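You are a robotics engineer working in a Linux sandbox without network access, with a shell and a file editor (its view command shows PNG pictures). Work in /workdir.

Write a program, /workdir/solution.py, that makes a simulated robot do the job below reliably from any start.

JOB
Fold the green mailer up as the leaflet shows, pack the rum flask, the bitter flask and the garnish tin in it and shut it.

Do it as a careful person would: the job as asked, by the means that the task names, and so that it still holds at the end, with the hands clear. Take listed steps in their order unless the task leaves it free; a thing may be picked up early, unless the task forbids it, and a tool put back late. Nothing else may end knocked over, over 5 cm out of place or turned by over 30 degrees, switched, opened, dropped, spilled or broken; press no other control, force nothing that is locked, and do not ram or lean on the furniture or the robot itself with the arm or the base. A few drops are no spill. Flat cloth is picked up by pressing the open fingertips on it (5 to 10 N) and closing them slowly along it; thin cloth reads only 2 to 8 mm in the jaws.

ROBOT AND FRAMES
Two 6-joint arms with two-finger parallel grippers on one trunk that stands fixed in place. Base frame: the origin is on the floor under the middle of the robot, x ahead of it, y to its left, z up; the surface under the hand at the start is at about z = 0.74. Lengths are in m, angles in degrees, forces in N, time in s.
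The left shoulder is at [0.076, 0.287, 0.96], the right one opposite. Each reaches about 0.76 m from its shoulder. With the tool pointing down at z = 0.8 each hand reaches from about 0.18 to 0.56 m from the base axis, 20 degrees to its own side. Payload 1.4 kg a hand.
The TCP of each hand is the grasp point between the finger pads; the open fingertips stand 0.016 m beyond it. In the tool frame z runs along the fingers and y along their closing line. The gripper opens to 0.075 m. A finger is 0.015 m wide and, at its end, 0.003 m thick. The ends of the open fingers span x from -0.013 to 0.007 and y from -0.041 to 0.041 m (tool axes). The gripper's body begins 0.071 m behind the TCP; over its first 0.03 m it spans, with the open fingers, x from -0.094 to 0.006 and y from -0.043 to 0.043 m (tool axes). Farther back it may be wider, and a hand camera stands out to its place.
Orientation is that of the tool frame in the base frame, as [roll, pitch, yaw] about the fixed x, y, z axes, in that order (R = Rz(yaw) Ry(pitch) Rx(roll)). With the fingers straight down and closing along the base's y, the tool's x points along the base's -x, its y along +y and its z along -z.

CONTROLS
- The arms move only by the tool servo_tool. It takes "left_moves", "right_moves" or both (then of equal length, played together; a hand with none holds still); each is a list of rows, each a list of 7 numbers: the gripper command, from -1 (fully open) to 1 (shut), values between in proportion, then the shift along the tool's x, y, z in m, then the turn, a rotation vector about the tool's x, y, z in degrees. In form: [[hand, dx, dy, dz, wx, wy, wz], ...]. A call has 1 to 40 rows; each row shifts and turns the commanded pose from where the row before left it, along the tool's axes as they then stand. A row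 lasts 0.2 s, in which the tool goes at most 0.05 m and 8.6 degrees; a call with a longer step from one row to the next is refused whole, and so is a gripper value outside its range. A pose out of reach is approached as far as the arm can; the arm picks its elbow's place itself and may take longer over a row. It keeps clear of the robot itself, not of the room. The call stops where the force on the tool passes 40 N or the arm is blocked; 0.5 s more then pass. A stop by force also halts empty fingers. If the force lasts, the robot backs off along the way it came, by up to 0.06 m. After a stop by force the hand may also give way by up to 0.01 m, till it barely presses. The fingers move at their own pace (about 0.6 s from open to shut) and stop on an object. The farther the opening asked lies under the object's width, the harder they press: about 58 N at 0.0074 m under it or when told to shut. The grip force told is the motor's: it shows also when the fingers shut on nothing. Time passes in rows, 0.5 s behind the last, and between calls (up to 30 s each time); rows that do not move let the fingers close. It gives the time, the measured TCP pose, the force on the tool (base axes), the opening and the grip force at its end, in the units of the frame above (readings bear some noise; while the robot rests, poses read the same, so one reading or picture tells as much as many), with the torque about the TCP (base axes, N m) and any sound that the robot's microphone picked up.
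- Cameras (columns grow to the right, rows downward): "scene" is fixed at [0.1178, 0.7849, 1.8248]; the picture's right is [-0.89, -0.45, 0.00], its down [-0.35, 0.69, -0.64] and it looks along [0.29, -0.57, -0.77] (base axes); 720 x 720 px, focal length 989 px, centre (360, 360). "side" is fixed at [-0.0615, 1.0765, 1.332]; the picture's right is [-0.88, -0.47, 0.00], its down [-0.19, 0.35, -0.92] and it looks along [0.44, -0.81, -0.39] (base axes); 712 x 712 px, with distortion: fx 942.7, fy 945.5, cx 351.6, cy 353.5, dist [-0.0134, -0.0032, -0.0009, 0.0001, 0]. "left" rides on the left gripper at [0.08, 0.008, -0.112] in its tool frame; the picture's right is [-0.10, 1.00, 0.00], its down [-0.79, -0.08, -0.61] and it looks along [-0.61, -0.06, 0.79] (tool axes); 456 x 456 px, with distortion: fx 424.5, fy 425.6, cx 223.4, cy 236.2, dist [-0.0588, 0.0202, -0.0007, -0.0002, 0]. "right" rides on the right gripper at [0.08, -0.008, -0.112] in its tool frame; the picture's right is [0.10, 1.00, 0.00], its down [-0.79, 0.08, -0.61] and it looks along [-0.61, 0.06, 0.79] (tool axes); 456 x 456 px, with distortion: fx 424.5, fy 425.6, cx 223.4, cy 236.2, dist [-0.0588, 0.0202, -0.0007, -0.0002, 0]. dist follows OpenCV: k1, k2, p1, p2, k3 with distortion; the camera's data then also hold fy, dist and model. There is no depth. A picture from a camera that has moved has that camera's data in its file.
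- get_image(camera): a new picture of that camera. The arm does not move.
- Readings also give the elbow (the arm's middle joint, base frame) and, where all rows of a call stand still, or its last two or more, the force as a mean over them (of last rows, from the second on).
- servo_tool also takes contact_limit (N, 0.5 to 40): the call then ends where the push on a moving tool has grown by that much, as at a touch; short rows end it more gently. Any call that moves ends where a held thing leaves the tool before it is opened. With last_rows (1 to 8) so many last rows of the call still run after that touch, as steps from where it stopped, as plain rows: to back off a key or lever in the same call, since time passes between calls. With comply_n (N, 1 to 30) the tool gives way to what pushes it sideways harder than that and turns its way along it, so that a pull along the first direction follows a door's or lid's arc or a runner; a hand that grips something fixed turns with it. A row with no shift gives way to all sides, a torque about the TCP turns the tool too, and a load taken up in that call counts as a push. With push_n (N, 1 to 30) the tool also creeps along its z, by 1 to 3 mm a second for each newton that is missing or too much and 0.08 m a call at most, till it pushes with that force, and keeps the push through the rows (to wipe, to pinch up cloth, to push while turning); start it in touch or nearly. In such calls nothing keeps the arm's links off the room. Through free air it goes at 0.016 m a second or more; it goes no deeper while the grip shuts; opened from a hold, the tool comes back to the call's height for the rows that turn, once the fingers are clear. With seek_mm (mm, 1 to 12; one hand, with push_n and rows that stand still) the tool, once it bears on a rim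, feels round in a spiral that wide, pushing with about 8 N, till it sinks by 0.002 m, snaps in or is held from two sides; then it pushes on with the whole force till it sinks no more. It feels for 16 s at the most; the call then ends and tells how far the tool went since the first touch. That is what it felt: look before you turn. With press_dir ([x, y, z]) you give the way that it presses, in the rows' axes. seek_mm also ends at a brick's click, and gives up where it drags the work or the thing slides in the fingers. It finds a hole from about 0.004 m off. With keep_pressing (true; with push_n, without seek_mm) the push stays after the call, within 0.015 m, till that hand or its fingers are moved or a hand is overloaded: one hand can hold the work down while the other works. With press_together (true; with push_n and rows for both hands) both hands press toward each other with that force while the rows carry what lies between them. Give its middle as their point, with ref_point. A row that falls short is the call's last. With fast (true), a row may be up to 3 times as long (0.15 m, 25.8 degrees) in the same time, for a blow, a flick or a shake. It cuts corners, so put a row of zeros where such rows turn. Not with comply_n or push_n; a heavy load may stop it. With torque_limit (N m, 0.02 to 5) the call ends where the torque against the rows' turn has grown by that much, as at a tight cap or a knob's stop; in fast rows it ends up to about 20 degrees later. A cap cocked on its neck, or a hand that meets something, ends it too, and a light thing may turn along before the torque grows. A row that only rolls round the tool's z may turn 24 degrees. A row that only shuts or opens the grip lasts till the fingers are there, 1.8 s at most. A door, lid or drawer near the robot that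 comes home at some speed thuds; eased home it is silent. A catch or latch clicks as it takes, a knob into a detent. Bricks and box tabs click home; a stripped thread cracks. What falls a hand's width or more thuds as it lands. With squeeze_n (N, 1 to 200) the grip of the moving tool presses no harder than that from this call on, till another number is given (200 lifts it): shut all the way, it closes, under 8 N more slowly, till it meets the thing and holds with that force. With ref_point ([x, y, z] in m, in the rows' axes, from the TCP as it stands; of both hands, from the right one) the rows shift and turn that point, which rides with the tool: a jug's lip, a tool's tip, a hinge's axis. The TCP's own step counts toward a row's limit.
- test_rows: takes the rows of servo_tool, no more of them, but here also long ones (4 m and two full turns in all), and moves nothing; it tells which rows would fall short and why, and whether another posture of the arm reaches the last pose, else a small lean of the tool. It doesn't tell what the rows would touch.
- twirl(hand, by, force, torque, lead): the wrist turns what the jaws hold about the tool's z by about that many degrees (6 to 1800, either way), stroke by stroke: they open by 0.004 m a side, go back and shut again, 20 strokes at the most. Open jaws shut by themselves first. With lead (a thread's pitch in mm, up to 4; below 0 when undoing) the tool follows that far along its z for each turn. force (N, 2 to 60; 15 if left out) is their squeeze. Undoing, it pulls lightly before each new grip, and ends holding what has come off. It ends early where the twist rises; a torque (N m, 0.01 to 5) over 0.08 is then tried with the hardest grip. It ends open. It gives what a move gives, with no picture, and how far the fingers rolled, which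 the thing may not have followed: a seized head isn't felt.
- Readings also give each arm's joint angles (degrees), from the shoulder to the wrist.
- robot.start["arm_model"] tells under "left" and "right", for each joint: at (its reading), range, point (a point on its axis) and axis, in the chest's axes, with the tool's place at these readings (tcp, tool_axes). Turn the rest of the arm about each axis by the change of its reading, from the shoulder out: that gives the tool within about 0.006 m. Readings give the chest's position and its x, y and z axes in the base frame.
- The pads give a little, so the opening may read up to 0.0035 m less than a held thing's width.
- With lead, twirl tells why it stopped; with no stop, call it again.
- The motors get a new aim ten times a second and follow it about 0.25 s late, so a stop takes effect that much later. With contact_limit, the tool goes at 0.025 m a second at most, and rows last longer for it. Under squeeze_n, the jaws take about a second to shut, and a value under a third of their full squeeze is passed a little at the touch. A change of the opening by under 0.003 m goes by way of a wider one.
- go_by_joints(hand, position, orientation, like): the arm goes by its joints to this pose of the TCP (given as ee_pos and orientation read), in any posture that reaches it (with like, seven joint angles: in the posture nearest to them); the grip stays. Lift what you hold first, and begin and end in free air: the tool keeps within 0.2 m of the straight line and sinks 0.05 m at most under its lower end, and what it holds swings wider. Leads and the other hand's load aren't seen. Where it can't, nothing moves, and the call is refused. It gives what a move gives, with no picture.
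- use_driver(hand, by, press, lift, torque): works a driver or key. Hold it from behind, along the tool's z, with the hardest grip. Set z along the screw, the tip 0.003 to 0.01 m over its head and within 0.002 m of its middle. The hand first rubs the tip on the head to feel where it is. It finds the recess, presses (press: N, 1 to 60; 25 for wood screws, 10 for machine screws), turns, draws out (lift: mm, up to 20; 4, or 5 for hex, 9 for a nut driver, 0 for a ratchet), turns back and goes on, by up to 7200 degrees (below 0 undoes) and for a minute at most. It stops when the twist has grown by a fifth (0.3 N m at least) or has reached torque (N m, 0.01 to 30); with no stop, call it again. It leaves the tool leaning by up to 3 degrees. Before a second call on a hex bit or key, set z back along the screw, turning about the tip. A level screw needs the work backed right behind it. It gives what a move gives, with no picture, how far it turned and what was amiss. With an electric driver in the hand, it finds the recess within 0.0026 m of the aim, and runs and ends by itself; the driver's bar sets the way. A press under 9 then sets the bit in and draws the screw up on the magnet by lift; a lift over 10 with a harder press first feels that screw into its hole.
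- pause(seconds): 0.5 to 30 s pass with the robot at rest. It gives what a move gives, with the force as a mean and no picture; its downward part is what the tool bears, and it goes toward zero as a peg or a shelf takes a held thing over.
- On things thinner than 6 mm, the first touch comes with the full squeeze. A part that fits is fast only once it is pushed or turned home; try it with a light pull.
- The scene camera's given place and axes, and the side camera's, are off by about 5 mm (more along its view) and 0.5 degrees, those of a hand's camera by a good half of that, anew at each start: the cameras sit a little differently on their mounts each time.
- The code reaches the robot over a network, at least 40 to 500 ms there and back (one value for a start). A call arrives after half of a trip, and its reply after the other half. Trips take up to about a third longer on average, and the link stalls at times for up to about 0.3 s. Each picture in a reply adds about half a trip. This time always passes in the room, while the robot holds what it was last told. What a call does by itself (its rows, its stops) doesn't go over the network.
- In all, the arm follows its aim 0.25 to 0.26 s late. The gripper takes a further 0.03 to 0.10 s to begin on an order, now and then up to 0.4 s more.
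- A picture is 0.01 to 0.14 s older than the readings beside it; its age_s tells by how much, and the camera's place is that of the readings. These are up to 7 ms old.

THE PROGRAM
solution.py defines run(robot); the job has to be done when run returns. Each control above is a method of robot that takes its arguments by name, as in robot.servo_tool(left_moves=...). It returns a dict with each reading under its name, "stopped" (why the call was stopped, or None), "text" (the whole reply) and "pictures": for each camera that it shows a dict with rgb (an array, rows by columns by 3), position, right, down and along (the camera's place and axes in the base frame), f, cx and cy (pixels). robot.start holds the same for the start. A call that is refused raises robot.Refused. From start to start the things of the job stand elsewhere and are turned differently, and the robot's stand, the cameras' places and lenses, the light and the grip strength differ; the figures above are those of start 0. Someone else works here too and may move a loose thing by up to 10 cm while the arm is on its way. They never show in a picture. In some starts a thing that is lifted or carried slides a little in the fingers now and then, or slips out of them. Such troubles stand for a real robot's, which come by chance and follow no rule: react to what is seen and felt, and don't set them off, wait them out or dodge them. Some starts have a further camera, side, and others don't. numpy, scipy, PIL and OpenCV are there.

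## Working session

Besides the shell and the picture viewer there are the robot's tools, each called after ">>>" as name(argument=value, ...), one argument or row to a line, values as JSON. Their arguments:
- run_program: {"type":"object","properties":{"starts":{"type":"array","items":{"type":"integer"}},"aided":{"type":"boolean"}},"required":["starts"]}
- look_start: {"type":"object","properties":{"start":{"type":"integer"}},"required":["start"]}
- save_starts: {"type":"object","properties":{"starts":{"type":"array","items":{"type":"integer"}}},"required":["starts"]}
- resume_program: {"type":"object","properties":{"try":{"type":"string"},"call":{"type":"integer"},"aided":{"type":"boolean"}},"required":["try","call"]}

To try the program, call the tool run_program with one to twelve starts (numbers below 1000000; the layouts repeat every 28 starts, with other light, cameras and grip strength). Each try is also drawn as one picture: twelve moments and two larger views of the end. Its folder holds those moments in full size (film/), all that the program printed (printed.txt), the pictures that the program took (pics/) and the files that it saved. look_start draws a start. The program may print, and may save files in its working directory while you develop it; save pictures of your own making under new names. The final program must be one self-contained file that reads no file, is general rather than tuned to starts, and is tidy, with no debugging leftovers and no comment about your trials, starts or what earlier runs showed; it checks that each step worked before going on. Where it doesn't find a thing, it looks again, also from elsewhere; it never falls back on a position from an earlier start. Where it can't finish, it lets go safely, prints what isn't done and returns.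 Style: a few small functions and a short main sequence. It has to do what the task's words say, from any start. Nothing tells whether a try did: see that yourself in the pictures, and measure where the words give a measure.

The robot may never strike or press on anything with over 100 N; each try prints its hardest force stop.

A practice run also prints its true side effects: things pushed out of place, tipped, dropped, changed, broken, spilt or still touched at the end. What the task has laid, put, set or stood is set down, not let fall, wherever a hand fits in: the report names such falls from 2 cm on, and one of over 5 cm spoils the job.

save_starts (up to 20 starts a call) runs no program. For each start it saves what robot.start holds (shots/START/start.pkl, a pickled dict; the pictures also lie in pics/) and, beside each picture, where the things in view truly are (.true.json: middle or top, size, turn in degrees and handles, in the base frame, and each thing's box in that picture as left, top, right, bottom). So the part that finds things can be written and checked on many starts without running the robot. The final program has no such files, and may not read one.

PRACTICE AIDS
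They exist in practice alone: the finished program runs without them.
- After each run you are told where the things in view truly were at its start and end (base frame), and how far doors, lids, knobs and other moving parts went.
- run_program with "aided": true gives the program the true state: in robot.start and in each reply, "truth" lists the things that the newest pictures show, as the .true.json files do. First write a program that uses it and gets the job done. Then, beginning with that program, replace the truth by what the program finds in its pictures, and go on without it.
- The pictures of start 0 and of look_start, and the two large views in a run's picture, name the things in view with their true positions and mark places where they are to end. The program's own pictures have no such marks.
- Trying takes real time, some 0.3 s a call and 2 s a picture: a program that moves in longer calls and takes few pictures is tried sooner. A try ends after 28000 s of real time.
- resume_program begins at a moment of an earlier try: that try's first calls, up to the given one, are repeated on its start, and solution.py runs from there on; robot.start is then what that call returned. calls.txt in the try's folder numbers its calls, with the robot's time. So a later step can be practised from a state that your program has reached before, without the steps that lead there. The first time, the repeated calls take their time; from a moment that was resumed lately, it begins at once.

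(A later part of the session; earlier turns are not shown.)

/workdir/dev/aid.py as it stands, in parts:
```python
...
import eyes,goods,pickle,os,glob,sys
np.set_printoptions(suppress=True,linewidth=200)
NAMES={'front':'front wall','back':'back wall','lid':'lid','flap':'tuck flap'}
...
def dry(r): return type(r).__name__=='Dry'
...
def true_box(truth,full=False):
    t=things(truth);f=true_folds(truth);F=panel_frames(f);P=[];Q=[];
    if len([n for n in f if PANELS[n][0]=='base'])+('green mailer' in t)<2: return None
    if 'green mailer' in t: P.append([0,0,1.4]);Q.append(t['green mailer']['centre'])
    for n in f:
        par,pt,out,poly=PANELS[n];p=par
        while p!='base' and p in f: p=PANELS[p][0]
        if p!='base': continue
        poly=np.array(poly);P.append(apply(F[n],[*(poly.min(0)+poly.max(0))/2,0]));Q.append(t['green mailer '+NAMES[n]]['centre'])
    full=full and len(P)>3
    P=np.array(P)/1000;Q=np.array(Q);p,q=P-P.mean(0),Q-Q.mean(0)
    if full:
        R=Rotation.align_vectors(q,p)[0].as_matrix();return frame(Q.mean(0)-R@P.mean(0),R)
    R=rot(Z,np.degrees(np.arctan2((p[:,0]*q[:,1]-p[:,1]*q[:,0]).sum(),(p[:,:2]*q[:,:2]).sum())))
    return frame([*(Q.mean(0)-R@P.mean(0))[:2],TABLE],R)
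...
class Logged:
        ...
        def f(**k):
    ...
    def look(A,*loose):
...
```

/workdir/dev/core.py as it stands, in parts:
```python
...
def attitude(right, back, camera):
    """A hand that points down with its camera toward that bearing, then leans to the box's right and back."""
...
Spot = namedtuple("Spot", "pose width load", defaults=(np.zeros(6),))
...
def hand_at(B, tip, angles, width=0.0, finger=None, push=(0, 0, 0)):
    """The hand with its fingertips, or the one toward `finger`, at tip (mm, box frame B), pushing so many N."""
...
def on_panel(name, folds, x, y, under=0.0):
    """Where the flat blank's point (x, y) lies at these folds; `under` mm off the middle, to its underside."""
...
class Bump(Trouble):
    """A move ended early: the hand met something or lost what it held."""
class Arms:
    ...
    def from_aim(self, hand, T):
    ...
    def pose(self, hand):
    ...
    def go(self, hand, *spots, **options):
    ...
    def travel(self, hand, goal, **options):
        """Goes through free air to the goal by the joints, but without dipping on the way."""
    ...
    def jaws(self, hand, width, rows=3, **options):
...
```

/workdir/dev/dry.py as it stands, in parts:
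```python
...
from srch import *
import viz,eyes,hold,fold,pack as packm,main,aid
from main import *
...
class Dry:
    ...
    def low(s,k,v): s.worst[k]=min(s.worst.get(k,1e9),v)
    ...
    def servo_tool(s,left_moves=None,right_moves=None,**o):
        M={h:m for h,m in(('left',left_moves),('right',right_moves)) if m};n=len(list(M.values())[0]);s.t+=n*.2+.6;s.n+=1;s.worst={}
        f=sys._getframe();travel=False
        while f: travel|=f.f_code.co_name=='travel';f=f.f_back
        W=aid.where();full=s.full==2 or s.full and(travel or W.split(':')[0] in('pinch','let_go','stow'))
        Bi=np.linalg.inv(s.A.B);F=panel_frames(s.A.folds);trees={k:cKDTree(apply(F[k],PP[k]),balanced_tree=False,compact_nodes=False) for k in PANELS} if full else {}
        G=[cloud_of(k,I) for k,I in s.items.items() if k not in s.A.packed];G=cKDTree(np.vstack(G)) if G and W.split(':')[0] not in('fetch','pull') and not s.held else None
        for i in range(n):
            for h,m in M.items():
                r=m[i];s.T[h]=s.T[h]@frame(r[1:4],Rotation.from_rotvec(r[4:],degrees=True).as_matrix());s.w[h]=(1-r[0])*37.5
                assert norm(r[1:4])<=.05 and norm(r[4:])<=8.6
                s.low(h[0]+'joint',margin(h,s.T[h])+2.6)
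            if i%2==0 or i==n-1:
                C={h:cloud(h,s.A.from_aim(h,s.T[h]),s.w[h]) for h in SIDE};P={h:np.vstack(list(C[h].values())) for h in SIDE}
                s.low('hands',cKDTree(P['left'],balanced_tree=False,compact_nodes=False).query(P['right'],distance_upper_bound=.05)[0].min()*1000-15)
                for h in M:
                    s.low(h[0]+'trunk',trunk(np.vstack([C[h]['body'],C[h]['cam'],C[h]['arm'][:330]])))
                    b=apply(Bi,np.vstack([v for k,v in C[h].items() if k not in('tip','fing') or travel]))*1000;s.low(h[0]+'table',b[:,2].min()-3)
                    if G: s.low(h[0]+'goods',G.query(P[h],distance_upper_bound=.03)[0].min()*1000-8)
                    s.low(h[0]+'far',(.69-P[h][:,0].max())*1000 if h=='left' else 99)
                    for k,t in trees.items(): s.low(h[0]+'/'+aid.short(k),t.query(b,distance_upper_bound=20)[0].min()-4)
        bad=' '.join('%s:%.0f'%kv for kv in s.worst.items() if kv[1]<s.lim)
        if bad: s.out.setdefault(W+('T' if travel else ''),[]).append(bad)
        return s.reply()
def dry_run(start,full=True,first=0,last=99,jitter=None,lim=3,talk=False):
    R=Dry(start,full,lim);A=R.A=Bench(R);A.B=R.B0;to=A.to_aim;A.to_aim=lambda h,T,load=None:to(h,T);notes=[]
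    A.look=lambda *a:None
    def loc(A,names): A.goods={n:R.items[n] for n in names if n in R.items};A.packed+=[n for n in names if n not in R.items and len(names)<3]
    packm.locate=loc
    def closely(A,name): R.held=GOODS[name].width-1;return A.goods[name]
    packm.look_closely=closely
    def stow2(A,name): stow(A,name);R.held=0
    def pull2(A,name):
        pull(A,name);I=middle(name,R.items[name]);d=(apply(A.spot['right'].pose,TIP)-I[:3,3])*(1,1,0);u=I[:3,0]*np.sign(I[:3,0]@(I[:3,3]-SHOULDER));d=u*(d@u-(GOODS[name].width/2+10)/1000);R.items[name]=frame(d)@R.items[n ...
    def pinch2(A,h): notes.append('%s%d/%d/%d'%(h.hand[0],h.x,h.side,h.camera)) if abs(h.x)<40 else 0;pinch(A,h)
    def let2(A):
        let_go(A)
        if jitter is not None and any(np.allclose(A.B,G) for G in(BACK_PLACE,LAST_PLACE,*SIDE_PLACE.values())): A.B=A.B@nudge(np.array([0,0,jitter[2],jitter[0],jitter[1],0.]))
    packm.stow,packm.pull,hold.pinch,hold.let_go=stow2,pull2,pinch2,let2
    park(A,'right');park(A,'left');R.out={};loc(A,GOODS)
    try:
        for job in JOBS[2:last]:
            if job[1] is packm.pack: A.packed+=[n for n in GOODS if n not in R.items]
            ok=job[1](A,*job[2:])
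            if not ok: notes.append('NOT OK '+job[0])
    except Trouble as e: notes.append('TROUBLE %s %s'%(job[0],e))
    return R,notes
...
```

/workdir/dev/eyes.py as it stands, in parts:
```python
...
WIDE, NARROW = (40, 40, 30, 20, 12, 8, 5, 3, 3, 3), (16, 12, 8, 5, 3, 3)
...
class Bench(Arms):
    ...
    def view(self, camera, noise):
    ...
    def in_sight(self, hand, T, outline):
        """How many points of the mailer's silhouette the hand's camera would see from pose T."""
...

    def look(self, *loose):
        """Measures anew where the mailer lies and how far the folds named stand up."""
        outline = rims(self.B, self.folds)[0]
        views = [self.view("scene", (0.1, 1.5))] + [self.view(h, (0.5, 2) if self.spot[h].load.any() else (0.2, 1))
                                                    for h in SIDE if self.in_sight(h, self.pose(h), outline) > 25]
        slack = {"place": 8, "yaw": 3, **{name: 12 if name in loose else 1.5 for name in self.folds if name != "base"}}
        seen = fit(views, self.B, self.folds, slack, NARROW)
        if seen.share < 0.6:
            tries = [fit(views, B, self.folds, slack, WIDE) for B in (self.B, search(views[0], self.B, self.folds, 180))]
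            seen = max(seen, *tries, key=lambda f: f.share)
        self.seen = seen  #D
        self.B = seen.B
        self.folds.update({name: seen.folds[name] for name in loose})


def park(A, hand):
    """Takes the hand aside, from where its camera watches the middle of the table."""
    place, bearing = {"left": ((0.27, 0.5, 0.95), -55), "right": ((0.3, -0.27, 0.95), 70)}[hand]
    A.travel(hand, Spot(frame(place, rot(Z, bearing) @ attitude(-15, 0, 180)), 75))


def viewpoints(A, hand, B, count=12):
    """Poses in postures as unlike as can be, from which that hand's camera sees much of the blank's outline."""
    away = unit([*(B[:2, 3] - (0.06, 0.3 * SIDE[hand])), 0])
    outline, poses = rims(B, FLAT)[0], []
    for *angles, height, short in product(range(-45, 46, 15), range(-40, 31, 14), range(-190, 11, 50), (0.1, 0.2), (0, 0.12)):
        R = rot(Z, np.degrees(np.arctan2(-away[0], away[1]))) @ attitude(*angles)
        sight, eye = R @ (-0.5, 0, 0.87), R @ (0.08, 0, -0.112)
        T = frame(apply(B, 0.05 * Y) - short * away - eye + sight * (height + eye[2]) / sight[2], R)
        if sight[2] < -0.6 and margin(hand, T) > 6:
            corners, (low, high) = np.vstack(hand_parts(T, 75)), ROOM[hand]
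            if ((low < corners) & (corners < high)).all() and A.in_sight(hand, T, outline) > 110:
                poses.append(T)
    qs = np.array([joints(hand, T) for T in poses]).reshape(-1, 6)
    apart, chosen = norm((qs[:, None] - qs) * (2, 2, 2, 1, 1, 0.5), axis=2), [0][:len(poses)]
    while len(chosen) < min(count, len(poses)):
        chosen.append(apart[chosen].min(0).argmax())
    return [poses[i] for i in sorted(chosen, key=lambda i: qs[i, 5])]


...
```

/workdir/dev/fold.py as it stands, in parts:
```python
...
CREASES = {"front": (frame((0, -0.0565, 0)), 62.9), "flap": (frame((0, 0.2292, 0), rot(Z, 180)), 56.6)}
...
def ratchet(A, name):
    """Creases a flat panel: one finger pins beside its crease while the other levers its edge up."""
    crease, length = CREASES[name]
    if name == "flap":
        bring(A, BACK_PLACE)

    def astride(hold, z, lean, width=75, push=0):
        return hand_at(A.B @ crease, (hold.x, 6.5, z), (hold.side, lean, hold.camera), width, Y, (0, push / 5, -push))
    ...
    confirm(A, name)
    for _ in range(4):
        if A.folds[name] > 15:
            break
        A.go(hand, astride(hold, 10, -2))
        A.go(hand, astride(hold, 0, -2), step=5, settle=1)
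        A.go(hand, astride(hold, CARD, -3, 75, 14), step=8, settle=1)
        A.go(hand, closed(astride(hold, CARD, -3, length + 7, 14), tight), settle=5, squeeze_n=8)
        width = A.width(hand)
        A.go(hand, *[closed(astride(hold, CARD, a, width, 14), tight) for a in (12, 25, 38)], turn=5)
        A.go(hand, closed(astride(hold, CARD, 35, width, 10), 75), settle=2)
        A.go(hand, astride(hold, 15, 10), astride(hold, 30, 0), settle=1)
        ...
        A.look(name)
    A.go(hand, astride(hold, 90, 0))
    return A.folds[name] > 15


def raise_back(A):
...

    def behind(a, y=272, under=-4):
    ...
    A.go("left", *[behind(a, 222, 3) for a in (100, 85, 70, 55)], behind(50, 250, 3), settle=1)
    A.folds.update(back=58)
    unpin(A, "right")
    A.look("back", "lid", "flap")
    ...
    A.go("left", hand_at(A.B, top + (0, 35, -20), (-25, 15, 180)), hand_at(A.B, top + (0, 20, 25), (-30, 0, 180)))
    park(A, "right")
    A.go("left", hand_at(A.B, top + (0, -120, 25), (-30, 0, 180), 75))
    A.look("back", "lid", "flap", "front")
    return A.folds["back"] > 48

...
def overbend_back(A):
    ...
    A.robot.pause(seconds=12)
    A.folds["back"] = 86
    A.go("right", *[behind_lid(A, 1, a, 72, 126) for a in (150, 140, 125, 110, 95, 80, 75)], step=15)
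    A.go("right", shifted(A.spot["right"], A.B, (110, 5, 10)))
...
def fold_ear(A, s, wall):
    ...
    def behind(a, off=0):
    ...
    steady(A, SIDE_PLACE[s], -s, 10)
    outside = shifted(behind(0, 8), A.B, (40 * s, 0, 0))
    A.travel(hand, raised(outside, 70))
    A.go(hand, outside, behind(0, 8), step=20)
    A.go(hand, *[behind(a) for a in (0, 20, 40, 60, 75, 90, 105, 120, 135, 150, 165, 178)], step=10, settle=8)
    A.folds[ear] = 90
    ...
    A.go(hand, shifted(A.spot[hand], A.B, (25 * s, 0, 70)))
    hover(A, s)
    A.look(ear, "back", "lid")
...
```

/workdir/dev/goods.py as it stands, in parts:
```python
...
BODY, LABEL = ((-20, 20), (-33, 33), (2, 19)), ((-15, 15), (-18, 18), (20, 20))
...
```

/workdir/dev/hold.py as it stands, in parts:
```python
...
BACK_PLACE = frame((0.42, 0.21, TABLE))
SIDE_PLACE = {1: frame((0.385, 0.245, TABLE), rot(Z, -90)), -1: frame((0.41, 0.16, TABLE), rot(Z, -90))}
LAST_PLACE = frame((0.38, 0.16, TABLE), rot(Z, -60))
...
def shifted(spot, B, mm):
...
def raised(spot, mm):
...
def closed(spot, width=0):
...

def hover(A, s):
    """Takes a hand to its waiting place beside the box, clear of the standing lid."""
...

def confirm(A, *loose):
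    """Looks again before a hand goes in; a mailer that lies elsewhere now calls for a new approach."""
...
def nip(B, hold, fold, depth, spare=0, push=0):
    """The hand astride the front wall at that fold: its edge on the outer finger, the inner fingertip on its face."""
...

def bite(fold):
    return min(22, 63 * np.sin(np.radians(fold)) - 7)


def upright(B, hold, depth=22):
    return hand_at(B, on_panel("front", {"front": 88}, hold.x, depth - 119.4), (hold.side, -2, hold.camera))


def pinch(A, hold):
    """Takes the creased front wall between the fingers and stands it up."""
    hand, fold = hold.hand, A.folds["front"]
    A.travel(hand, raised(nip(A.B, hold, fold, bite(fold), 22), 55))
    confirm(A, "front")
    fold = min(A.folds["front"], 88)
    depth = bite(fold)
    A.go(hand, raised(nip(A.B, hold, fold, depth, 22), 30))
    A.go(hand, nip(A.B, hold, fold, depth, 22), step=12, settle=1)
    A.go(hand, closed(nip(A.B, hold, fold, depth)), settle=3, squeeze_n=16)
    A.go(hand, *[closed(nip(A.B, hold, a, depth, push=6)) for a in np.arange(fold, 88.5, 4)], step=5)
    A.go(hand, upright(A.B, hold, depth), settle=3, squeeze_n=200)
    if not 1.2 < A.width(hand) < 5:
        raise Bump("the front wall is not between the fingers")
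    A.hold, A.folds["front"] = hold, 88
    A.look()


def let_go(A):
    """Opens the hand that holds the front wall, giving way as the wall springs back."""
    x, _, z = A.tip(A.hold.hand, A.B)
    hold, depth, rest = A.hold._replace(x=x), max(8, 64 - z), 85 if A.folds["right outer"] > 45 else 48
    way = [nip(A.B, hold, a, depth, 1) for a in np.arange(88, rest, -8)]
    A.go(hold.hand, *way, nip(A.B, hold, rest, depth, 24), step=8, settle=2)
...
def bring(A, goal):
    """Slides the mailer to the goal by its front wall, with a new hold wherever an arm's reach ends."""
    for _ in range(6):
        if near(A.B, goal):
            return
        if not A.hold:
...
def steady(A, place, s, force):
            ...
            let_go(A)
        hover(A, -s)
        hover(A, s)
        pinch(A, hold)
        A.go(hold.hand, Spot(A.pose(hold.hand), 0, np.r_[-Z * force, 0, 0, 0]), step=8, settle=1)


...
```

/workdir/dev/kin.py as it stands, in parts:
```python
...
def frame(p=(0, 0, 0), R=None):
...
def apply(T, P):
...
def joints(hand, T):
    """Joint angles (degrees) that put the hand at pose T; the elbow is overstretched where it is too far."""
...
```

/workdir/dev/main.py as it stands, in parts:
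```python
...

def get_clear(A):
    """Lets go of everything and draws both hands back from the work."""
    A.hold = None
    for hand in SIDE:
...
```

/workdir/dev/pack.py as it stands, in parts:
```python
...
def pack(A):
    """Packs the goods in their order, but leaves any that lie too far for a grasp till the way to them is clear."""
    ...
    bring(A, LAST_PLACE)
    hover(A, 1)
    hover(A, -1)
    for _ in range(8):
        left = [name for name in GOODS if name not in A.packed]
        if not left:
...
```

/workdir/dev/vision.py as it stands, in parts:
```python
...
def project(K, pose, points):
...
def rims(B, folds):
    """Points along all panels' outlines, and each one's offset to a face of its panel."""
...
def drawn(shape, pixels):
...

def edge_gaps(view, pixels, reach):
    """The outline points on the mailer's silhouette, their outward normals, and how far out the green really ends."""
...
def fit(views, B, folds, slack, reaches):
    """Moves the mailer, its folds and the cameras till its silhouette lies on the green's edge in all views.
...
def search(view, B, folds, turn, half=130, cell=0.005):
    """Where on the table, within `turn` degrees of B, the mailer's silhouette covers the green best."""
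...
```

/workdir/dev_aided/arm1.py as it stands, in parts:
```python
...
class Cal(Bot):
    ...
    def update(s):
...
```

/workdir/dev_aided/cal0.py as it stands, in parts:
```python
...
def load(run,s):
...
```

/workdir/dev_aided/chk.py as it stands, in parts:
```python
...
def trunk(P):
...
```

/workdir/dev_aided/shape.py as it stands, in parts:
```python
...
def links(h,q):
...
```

```bash
cd /workdir; python3 - <<'E'
import re
p='/workdir/dev/eyes.py';s=open(p).read()
old=s[s.index('    def look(self, *loose):'):s.index('def viewpoints')]
new='''    def look(self, *loose):
        """Measures anew where the mailer lies and how far the folds named stand up."""
        outline = rims(self.B, self.folds)[0]
        views = [self.view("scene", (0.1, 1.5))] + [self.view(h, (0.5, 2) if self.spot[h].load.any() else (0.2, 1))
                                                    for h in SIDE if self.in_sight(h, self.pose(h), outline) > 25]
        slack = {"place": 8, "yaw": 3, **{name: 12 if name in loose else 1.5 for name in self.folds if name != "base"}}
        seen = fit(views, self.B, self.folds, slack, NARROW)
        if seen.share < 0.6:
            tries = [fit(views, B, self.folds, slack, WIDE) for B in (self.B, search(views[0], self.B, self.folds, 180))]
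            seen = max(seen, *tries, key=lambda f: cover(views, f.B, f.folds))
        for name in loose:
            others = [{**seen.folds, name: a} for a in range(-45, 130, 12)]
            folds = max(others, key=lambda f: cover(views, seen.B, f) - abs(f[name] - seen.folds[name]) / 100)
            if cover(views, seen.B, folds) > cover(views, seen.B, seen.folds) + 4:
                seen = fit(views, seen.B, folds, slack, NARROW)
        self.seen = seen  #D
        if seen.share < 0.4:
            raise Bump("the mailer is not clearly in view")
        self.B = seen.B
        self.folds.update({name: seen.folds[name] for name in loose})


def park(A, *hands):
    """Takes these hands aside, from where their cameras watch the mailer."""
    for hand in hands:
        place, lean = {"left": ((0.27, 0.5, 0.95), 20), "right": ((0.3, -0.27, 0.95), 30)}[hand]
        x, y, _ = apply(A.B, 0.04 * Y) - place
        A.travel(hand, Spot(frame(place, rot(Z, np.degrees(np.arctan2(y, x))) @ attitude(-lean, 0, 180)), 75))


'''
s=s.replace(old,new);open(p,'w').write(s)
p='/workdir/dev/vision.py';s=open(p).read()
s=s.replace('''def edge_gaps(''','''def cover(views, B, folds):
    """The area (cm2, as the cameras face it) of green within the mailer's silhouette, less that of anything else."""
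    points = rims(B, folds)[0]
    return sum((drawn(v.green.shape, project(v.K, v.pose, points)) * (2 * v.green - 1) * v.clear).sum()
               * (100 * norm(v.pose[:3, 3] - B[:3, 3]) / v.K[0, 0]) ** 2 for v in views)


def edge_gaps(''')
open(p,'w').write(s)

p='/workdir/dev/hold.py';s=open(p).read()
s=s.replace(s[s.index('def hover(A, s)'):s.index('def confirm(')],'')
old=s[s.index('def bite(fold)'):s.index('def let_go(A)')]
new='''def bite(fold):
    return min(22, 63 * np.sin(np.radians(fold)) - 4)


def upright(B, hold, depth=22, push=0):
    tip = on_panel("front", {"front": 88}, hold.x, depth - 119.4)
    return hand_at(B, tip, (hold.side, -2, hold.camera), push=-Z * push)


def pinch(A, hold, force):
    """Takes the creased front wall between the fingers, stands it up and presses the base on the table with it."""
    hand, fold = hold.hand, A.folds["front"]
    A.travel(hand, raised(nip(A.B, hold, fold, bite(fold), 22), 55))
    confirm(A, "front")
    fold = min(A.folds["front"], 88)
    astride = lambda a, spare, push=0: nip(A.B, hold, a, bite(fold), spare, push)
    A.go(hand, raised(astride(fold, 22), 30))
    A.go(hand, astride(fold, 22), step=12, settle=1)
    A.go(hand, *[astride(fold, spare) for spare in (15, 8, 2)], settle=1, squeeze_n=24)
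    if fold < 45:
        A.go(hand, *[astride(a, -1, 6) for a in np.arange(fold, 46, 2)], step=4)
    A.go(hand, *[astride(a, -1, 6) for a in np.arange(max(fold, 47), 88.5, 4)], step=5, settle=1, squeeze_n=200)
    A.jaws(hand, 0)
    if not 1.2 < A.width(hand) < 5:
        raise Bump("the front wall is not between the fingers")
    A.hold, A.folds["front"] = hold, 88
    A.go(hand, upright(A.B, hold, 64.3 - A.tip(hand, A.B)[2], force), step=8, settle=1)
    A.look()


'''
s=s.replace(old,new)
s=s.replace("            pinch(A, hold)\n","            pinch(A, hold, 3)\n")
s=s.replace('''        hover(A, -s)
        hover(A, s)
        pinch(A, hold)
        A.go(hold.hand, Spot(A.pose(hold.hand), 0, np.r_[-Z * force, 0, 0, 0]), step=8, settle=1)
''','''        park(A, *SIDE)
        pinch(A, hold, force)
''')
s=s.replace("frame((0.385, 0.245, TABLE), rot(Z, -90))","frame((0.40, 0.295, TABLE), rot(Z, -90))")
open(p,'w').write(s)

p='/workdir/dev/fold.py';s=open(p).read()
s=s.replace("    hover(A, -1)\n    hover(A, 1)\n","    park(A, *SIDE)\n").replace("    hover(A, 1)\n    hover(A, -1)\n","    park(A, *SIDE)\n")
s=s.replace("hover(A, s)","park(A, hand)").replace("hover(A, -1)",'park(A, "left")')
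s=s.replace("""    for _ in range(4):
        if A.folds[name] > 15:
            break""","""    for _ in range(6):
        if A.folds[name] > enough:
            break""").replace("    return A.folds[name] > 15\n","    return A.folds[name] > enough - 3\n")
s=s.replace("crease, length = CREASES[name]","crease, length, enough = CREASES[name]").replace("62.9), ","62.9, 23), ").replace("56.6)}","56.6, 16)}")
s=s.replace("""        A.go(hand, astride(hold, CARD, -3, 75, 14), step=8, settle=1)
        A.go(hand, closed(astride(hold, CARD, -3, length + 7, 14), tight), settle=5, squeeze_n=8)
        width = A.width(hand)
        A.go(hand, *[closed(astride(hold, CARD, a, width, 14), tight) for a in (12, 25, 38)], turn=5)
""","""        A.go(hand, astride(hold, CARD, -3, 75, 14), step=8, settle=1)
        A.go(hand, *[closed(astride(hold, CARD, -3, length + 7, 14), w) for w in np.linspace(72, length - 5, 6)], settle=2, squeeze_n=10)
        width = A.width(hand)
        A.go(hand, *[closed(astride(hold, CARD, a, width, 18), tight) for a in (12, 25, 38)], turn=5, settle=2)
""")
s=s.replace('''    A.folds["back"] = 86
''','''    A.folds.update({"back": 86, "left back ear": -30, "right back ear": -30})
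''').replace('''    A.look("back", "lid", "flap", "front")
    return A.folds["back"] > 75''','''    A.look("back", "lid", "flap", "front", "left back ear", "right back ear")
    return A.folds["back"] > 75''')
s=s.replace('''    outside = shifted(behind(0, 8), A.B, (40 * s, 0, 0))
    A.travel(hand, raised(outside, 70))
    A.go(hand, outside, behind(0, 8), step=20)
    A.go(hand, *[behind(a) for a in (0, 20, 40,''','''    first = min(A.folds[ear], 0) - 4
    outside = shifted(behind(first, 8), A.B, (30 * s, 0, 0))
    A.travel(hand, raised(outside, 70))
    A.go(hand, outside, behind(first, 8), step=20)
    A.go(hand, *[behind(a) for a in (first / 2, 0, 20, 40,''')
s=s.replace("    A.folds.update(back=58)\n","    A.folds.update(back=58, flap=5)\n")
open(p,'w').write(s)
p='/workdir/dev/pack.py';s=open(p).read()
s=s.replace("    hover(A, 1)\n    hover(A, -1)\n","    park(A, *SIDE)\n").replace("hover(A, 1)",'park(A, "right")')
open(p,'w').write(s)
p='/workdir/dev/main.py';s=open(p).read()
s=s.replace("            get_clear(A)\n            A.look(","            get_clear(A)\n            park(A, *SIDE)\n            A.look(")
open(p,'w').write(s)
p='/workdir/dev/aid.py';s=open(p).read()
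s=s.replace("np.set_printoptions","import warnings;warnings.simplefilter('ignore')\nnp.set_printoptions").replace("full=full and len(P)>3","full=full and len(P)>3 and np.linalg.svd(P-np.mean(P,0))[1][1]>25")
open(p,'w').write(s)
p='/workdir/dev/dry.py';s=open(p).read()
s=s.replace("s.low(h[0]+'trunk',trunk(np.vstack([C[h]['body'],C[h]['cam'],C[h]['arm'][:330]])))","s.low(h[0]+'trunk',trunk(np.vstack([apply(s.T[h],BODY[h]),links(h,joints(h,s.T[h]))[:330]]))-20)")
s=s.replace("to=A.to_aim;A.to_aim=lambda h,T,load=None:to(h,T);notes=[]","""to=A.to_aim;notes=[]
    def to2(h,T,load=None):
        U=to(h,T);R.ease=max(getattr(R,'ease',0),norm(gap(T,A.from_aim(h,U))[:3]));return U
    A.to_aim=to2""")
s=s.replace("        bad=' '.join(","        s.low('ease',5-s.ease);s.ease=0\n        bad=' '.join(")
s=s.replace("def pinch2(A,h): notes","def pinch2(A,h,f): notes").replace("else 0;pinch(A,h)","else 0;pinch(A,h,f)")
open(p,'w').write(s)
E
(python3 dev/dry.py 1 > /tmp/d1.txt &  python3 dev/dry.py 13 > /tmp/d2.txt; wait; cat /tmp/d1.txt; diff /tmp/d1.txt /tmp/d2.txt | grep '^>')
```

```text
Traceback (most recent call last):
  File "/workdir/dev/dry.py", line 74, in <module>
    R,notes=dry_run(s);print('==',s,R.n,'calls %.0f s'%R.t,*notes)
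            ~~~~~~~^^^
  File "/workdir/dev/dry.py", line 63, in dry_run
    park(A,'right');park(A,'left');R.out={};loc(A,GOODS)
    ~~~~^^^^^^^^^^^
  File "/workdir/dev/eyes.py", line 61, in park
    A.travel(hand, Spot(frame(place, rot(Z, np.degrees(np.arctan2(y, x))) @ attitude(-lean, 0, 180)), 75))
    ~~~~~~~~^^^^^^^^^^^^^^^^^^^^^^^^^^^^^^^^^^^^^^^^^^^^^^^^^^^^^^^^^^^^^^^^^^^^^^^^^^^^^^^^^^^^^^^^^^^^^^
  File "/workdir/dev/core.py", line 144, in travel
    self.go(hand, *way, goal, step=48, turn=8.4, **options)
    ~~~~~~~^^^^^^^^^^^^^^^^^^^^^^^^^^^^^^^^^^^^^^^^^^^^^^^^
  File "/workdir/dev/core.py", line 133, in go
    self.move({hand: spots}, **options)
    ~~~~~~~~~^^^^^^^^^^^^^^^^^^^^^^^^^^
  File "/workdir/dev/core.py", line 124, in move
    self.last = self.robot.servo_tool(**{h + "_moves": rows[h][i:i + 40] for h in rows}, **options)
                ~~~~~~~~~~~~~~~~~~~~~^^^^^^^^^^^^^^^^^^^^^^^^^^^^^^^^^^^^^^^^^^^^^^^^^^^^^^^^^^^^^^
  File "/workdir/dev/dry.py", line 36, in servo_tool
    s.low(h[0]+'trunk',trunk(np.vstack([apply(s.T[h],BODY[h]),links(h,joints(h,s.T[h]))[:330]]))-20)
                                                     ~~~~^^^
TypeError: tuple indices must be integers or slices, not str
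Traceback (most recent call last):
  File "/workdir/dev/dry.py", line 74, in <module>
    R,notes=dry_run(s);print('==',s,R.n,'calls %.0f s'%R.t,*notes)
            ~~~~~~~^^^
  File "/workdir/dev/dry.py", line 63, in dry_run
    park(A,'right');park(A,'left');R.out={};loc(A,GOODS)
    ~~~~^^^^^^^^^^^
  File "/workdir/dev/eyes.py", line 61, in park
    A.travel(hand, Spot(frame(place, rot(Z, np.degrees(np.arctan2(y, x))) @ attitude(-lean, 0, 180)), 75))
    ~~~~~~~~^^^^^^^^^^^^^^^^^^^^^^^^^^^^^^^^^^^^^^^^^^^^^^^^^^^^^^^^^^^^^^^^^^^^^^^^^^^^^^^^^^^^^^^^^^^^^^
  File "/workdir/dev/core.py", line 144, in travel
    self.go(hand, *way, goal, step=48, turn=8.4, **options)
    ~~~~~~~^^^^^^^^^^^^^^^^^^^^^^^^^^^^^^^^^^^^^^^^^^^^^^^^
  File "/workdir/dev/core.py", line 133, in go
    self.move({hand: spots}, **options)
    ~~~~~~~~~^^^^^^^^^^^^^^^^^^^^^^^^^^
  File "/workdir/dev/core.py", line 124, in move
    self.last = self.robot.servo_tool(**{h + "_moves": rows[h][i:i + 40] for h in rows}, **options)
                ~~~~~~~~~~~~~~~~~~~~~^^^^^^^^^^^^^^^^^^^^^^^^^^^^^^^^^^^^^^^^^^^^^^^^^^^^^^^^^^^^^^
  File "/workdir/dev/dry.py", line 36, in servo_tool
    s.low(h[0]+'trunk',trunk(np.vstack([apply(s.T[h],BODY[h]),links(h,joints(h,s.T[h]))[:330]]))-20)
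                                                     ~~~~^^^
TypeError: tuple indices must be integers or slices, not str
```

```bash
cd /workdir; sed -i 's/apply(s.T\[h\],BODY\[h\])/apply(s.T[h],shape.BODY[h])/; s/^import viz,eyes/import shape,viz,eyes/' dev/dry.py
(python3 dev/dry.py 1 > /tmp/d1.txt &  python3 dev/dry.py 13 > /tmp/d2.txt; wait; cat /tmp/d1.txt; diff /tmp/d1.txt /tmp/d2.txt | grep '^>')
```

```text
== 1 313 calls 709 s l-35/0/180 l-35/0/180 l-35/0/180
   raise_back:59 ltable:1
   raise_back:60 ltable:1
   reach_behind_lid:85<overbend_back:97 ease:-1
   overbend_back:98 ease:1
   overbend_back:99 ease:-2
   overbend_back:100 ease:-1
   overbend_back:103 ease:-11
   fold_ear:121T ease:-2 | ease:-5
   fold_ear:122 ease:-7 | rtrunk:-5 | ease:-4
   fold_ear:123 ease:-1 | ease:2
   reach_behind_lid:85<stand_back:136 ease:1 | ease:-14
   stand_back:137 ease:2 | ease:-5
   stand_back:139 ease:1 | ease:-7
   roll_side:156 rgoods:-6
   roll_side:164 ease:2
   latch:177 ease:-1
   latch:178 ease:-1
   latch:179 ease:-1
   latch:180 ease:-1
   latch:183 ease:1
   reach_behind_lid:84<stand_back:136T ease:-20
   stand_back:140 ease:-17
   pack:106T l/flap:-3 l/lwing:-1
   pinch:94T l/flap:-3
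   fold_wing:203 ease:-2
   steady:170T l/flap:-3
   crease_flap:227 ease:-1
   crease_flap:233T l/flap:2
> == 13 313 calls 721 s l-35/-10/180 l-35/0/180 l-35/0/180
```

```bash
cd /workdir; ls; ls dev; wc -l dev/*.py; cat dev/core.py
```

```text
dev
dev_aided
mont.py
pics
runs
shots
solution.py
start0
viz.py
__pycache__
aid.py
arm0.py
arm1.py
cal0.py
cal1.py
cal2.py
cal3.py
cal4.py
cal5.py
cal6.py
chk.py
col.py
core.py
des.py
des2.py
dry.py
exp.py
eyes.py
far.py
fit0.py
fold.py
goods.py
hold.py
kin.py
lay.py
lay2.py
lk.py
main.py
model.py
pack.py
probe.py
rp.py
shape.py
srch.py
steps_aided.py
steps_old.py
t.py
t2.py
t3.py
vision.py
vt.py
   106 dev/aid.py
    54 dev/arm0.py
    36 dev/arm1.py
    26 dev/cal0.py
    33 dev/cal1.py
    19 dev/cal2.py
    40 dev/cal3.py
    29 dev/cal4.py
    24 dev/cal5.py
    18 dev/cal6.py
    45 dev/chk.py
    20 dev/col.py
   147 dev/core.py
    41 dev/des.py
    11 dev/des2.py
    77 dev/dry.py
    37 dev/exp.py
   141 dev/eyes.py
    20 dev/far.py
    52 dev/fit0.py
   264 dev/fold.py
    53 dev/goods.py
   183 dev/hold.py
   114 dev/kin.py
    10 dev/lay.py
    18 dev/lay2.py
    21 dev/lk.py
    48 dev/main.py
    39 dev/model.py
   120 dev/pack.py
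    15 dev/probe.py
    17 dev/rp.py
    25 dev/shape.py
    56 dev/srch.py
   386 dev/steps_aided.py
   130 dev/steps_old.py
    18 dev/t.py
     9 dev/t2.py
    18 dev/t3.py
   136 dev/vision.py
    24 dev/vt.py
  2680 total
from collections import namedtuple
from contextlib import suppress
from itertools import product
import numpy as np
from model import *
TIP = np.array([0.002, 0, 0.016])
OTHER = {"left": "right", "right": "left"}
FINGER = np.array([(x, y, z) for z, xs, ys in ((18, (-7, 8), (-1, 6)), (-46, (-91, 8), (-1, 23)), (-66, (-91, 8), (-1, 23)))
                   for x in xs for y in ys])
HAND_PARTS = [((-96, 9), (-62, 62), (-62, -80)), ((-78, -10), (-34, 34), (-75, -200)), ((-14, 100), (-24, 24), (-102, -138))]
LINKS = {1: ((-45, 45), (-50, 50), (-40, 300)), 2: ((-45, 285), (-50, 50), (-40, 100)), 3: ((-35, 95), (-42, 42), (-110, 35))}


def hand_parts(T, width):
    """The corners of convex pieces that enclose a hand at T."""
    pieces = [(FINGER + Y * width / 2) * (1, s, 1) for s in (1, -1)] + [list(product(*box)) for box in HAND_PARTS]
    return [apply(T, np.array(corners) / 1000) for corners in pieces]


def arm_parts(hand, T, width):
    links = chain(hand, joints(hand, T))
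    return hand_parts(T, width) + [apply(links[i], np.array(list(product(*box))) / 1000) for i, box in LINKS.items()]


def lowest(T):
    return np.vstack(hand_parts(T, 40))[:, 2].min()


def attitude(right, back, camera):
    """A hand that points down with its camera toward that bearing, then leans to the box's right and back."""
    return rot(X, -back) @ rot(Y, right) @ rot(Z, camera) @ np.diag([1.0, -1, -1])


Spot = namedtuple("Spot", "pose width load", defaults=(np.zeros(6),))
STIFFNESS = np.array([260, 320, 260, 23, 14, 12.0])


def hand_at(B, tip, angles, width=0.0, finger=None, push=(0, 0, 0)):
    """The hand with its fingertips, or the one toward `finger`, at tip (mm, box frame B), pushing so many N."""
    R = attitude(*angles)
    side = 0 if finger is None else np.sign(R[:, 1] @ finger)
    arm = R @ (TIP + Y * side * width / 2000)
    load = np.r_[B[:3, :3] @ push, B[:3, :3] @ np.cross(arm, push)]
    return Spot(B @ frame(np.asarray(tip) / 1000 - arm, R), width, load)


def on_panel(name, folds, x, y, under=0.0):
    """Where the flat blank's point (x, y) lies at these folds; `under` mm off the middle, to its underside."""
    return apply(panel_frames(folds)[name], (x, y, -under))


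def eased(hand, T, slack=2.0):
    """Pose T, tilted about the fingertips by as little as it takes to bring it within the arm's reach."""
    tip = apply(T, TIP)
    turns = [frame(tip, rot(k * a, 1.5)) @ frame(-tip) for a in (X, Y, Z) for k in (1, -1)]
    for _ in range(25):
        if margin(hand, T) >= slack:
            break
        T = max((turn @ T for turn in turns), key=lambda U: margin(hand, U))
    return T


class Trouble(Exception):
    """A step cannot be done."""


class Bump(Trouble):
    """A move ended early: the hand met something or lost what it held."""


class Arms:
    """Both arms: keeps the commanded poses and corrects them by the measured errors of the trunk and the joints."""

    def __init__(self, robot):
        self.robot, self.last, self.clicks = robot, robot.start, 0
        self.trunk, self.offsets = np.eye(4), {h: np.zeros(6) for h in SIDE}
        self.aim = {h: self.reading(h) for h in SIDE}
        self.spot = {h: Spot(self.aim[h], 0) for h in SIDE}
        self.grip = {h: min(75.0, self.width(h)) if self.last[h + "_finger_force"] < 5 else 0.0 for h in SIDE}

    def reading(self, hand):
        R = Rotation.from_euler("xyz", self.last[hand + "_orientation"], degrees=True).as_matrix()
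        return frame(self.last[hand + "_ee_pos"], R)

    def width(self, hand):
        return self.last[hand + "_gripper_width"] * 1000

    def to_aim(self, hand, T, load=np.zeros(6)):
        T = eased(hand, inv(self.trunk) @ T)
        if margin(hand, T) < 0:
            raise Trouble("the %s arm cannot reach %s" % (hand, T[:3, 3].round(2)))
        q = joints(hand, T)
        give = np.degrees(jacobian(hand, q, T[:3, 3]).T @ load / STIFFNESS)
        return eased(hand, forward(hand, q - self.offsets[hand] - flex(hand, q) + give), 0.5)

    def from_aim(self, hand, T):
        q = joints(hand, T)
        return self.trunk @ forward(hand, q + self.offsets[hand] + flex(hand, q))

    def pose(self, hand):
        return self.from_aim(hand, self.reading(hand))

    def tip(self, hand, B):
        return apply(np.linalg.inv(B) @ self.pose(hand), TIP) * 1000

    def move(self, paths, step=30, turn=8.0, settle=0, **options):
        """Plays paths {hand: [(pose, opening), ...]} together, at most step mm and turn degrees a row."""
        rows = {h: [] for h in paths}
        for stage in zip(*paths.values()):
            goals = {h: (self.to_aim(h, s.pose, s.load), s.width) for h, s in zip(paths, stage)}
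            self.spot.update(zip(paths, stage))
            steps = {h: (T[:3, 3] - self.aim[h][:3, 3], turn_of(self.aim[h][:3, :3].T @ T[:3, :3]))
                     for h, (T, _) in goals.items()}
            n = 1 + int(max(max(np.linalg.norm(d) * 1000 / step, np.linalg.norm(w) / turn) for d, w in steps.values()))
            for h, (d, w) in steps.items():
                R, (T, width) = self.aim[h][:3, :3], goals[h]
                for opening in np.linspace(self.grip[h], width, n + 1)[1:]:
                    rows[h].append([float(v) for v in (np.clip(1 - opening / 37.5, -1, 1), *(R.T @ d / n), *(w / n))])
                    R = R @ Rotation.from_rotvec(w / n, degrees=True).as_matrix()
                self.aim[h], self.grip[h] = T, width
        for h in rows:
            rows[h] += [[rows[h][-1][0]] + [0.0] * 6] * settle
        for i in range(0, len(rows[h]), 40):
            self.last = self.robot.servo_tool(**{h + "_moves": rows[h][i:i + 40] for h in rows}, **options)
            self.clicks += self.last["text"].count("click")
            if self.last["stopped"] or "short by" in self.last["text"]:
                miss = max(norm(gap(self.aim[h], self.reading(h))[3:]) for h in rows)
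                self.aim.update({h: self.reading(h) for h in (SIDE if self.last["stopped"] else rows)})
                if self.last["stopped"] or miss > 10:
                    raise Bump(self.last["stopped"] or "an arm fell short of its aim")

    def go(self, hand, *spots, **options):
        self.move({hand: spots}, **options)

    def travel(self, hand, goal, **options):
        """Goes through free air to the goal by the joints, but without dipping on the way."""
        ends = [self.from_aim(hand, T) for T in (self.aim[hand], self.to_aim(hand, goal.pose))]
        a, b = [joints(hand, inv(self.trunk) @ T) for T in ends]
        shares = np.linspace(0, 1, 2 + int(abs(b - a).max() / 5))[1:-1]
        poses = [self.trunk @ forward(hand, a + (b - a) * t) for t in shares]
        floors = np.interp(shares, (0, 1), [lowest(T) for T in ends])
        width = min(self.grip[hand], goal.width)
        way = [Spot(frame(Z * max(0, floor - lowest(T))) @ T, width) for T, floor in zip(poses, floors)]
        self.go(hand, *way, goal, step=48, turn=8.4, **options)

    def jaws(self, hand, width, rows=3, **options):
        self.go(hand, self.spot[hand]._replace(width=width), settle=rows, **options)
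```

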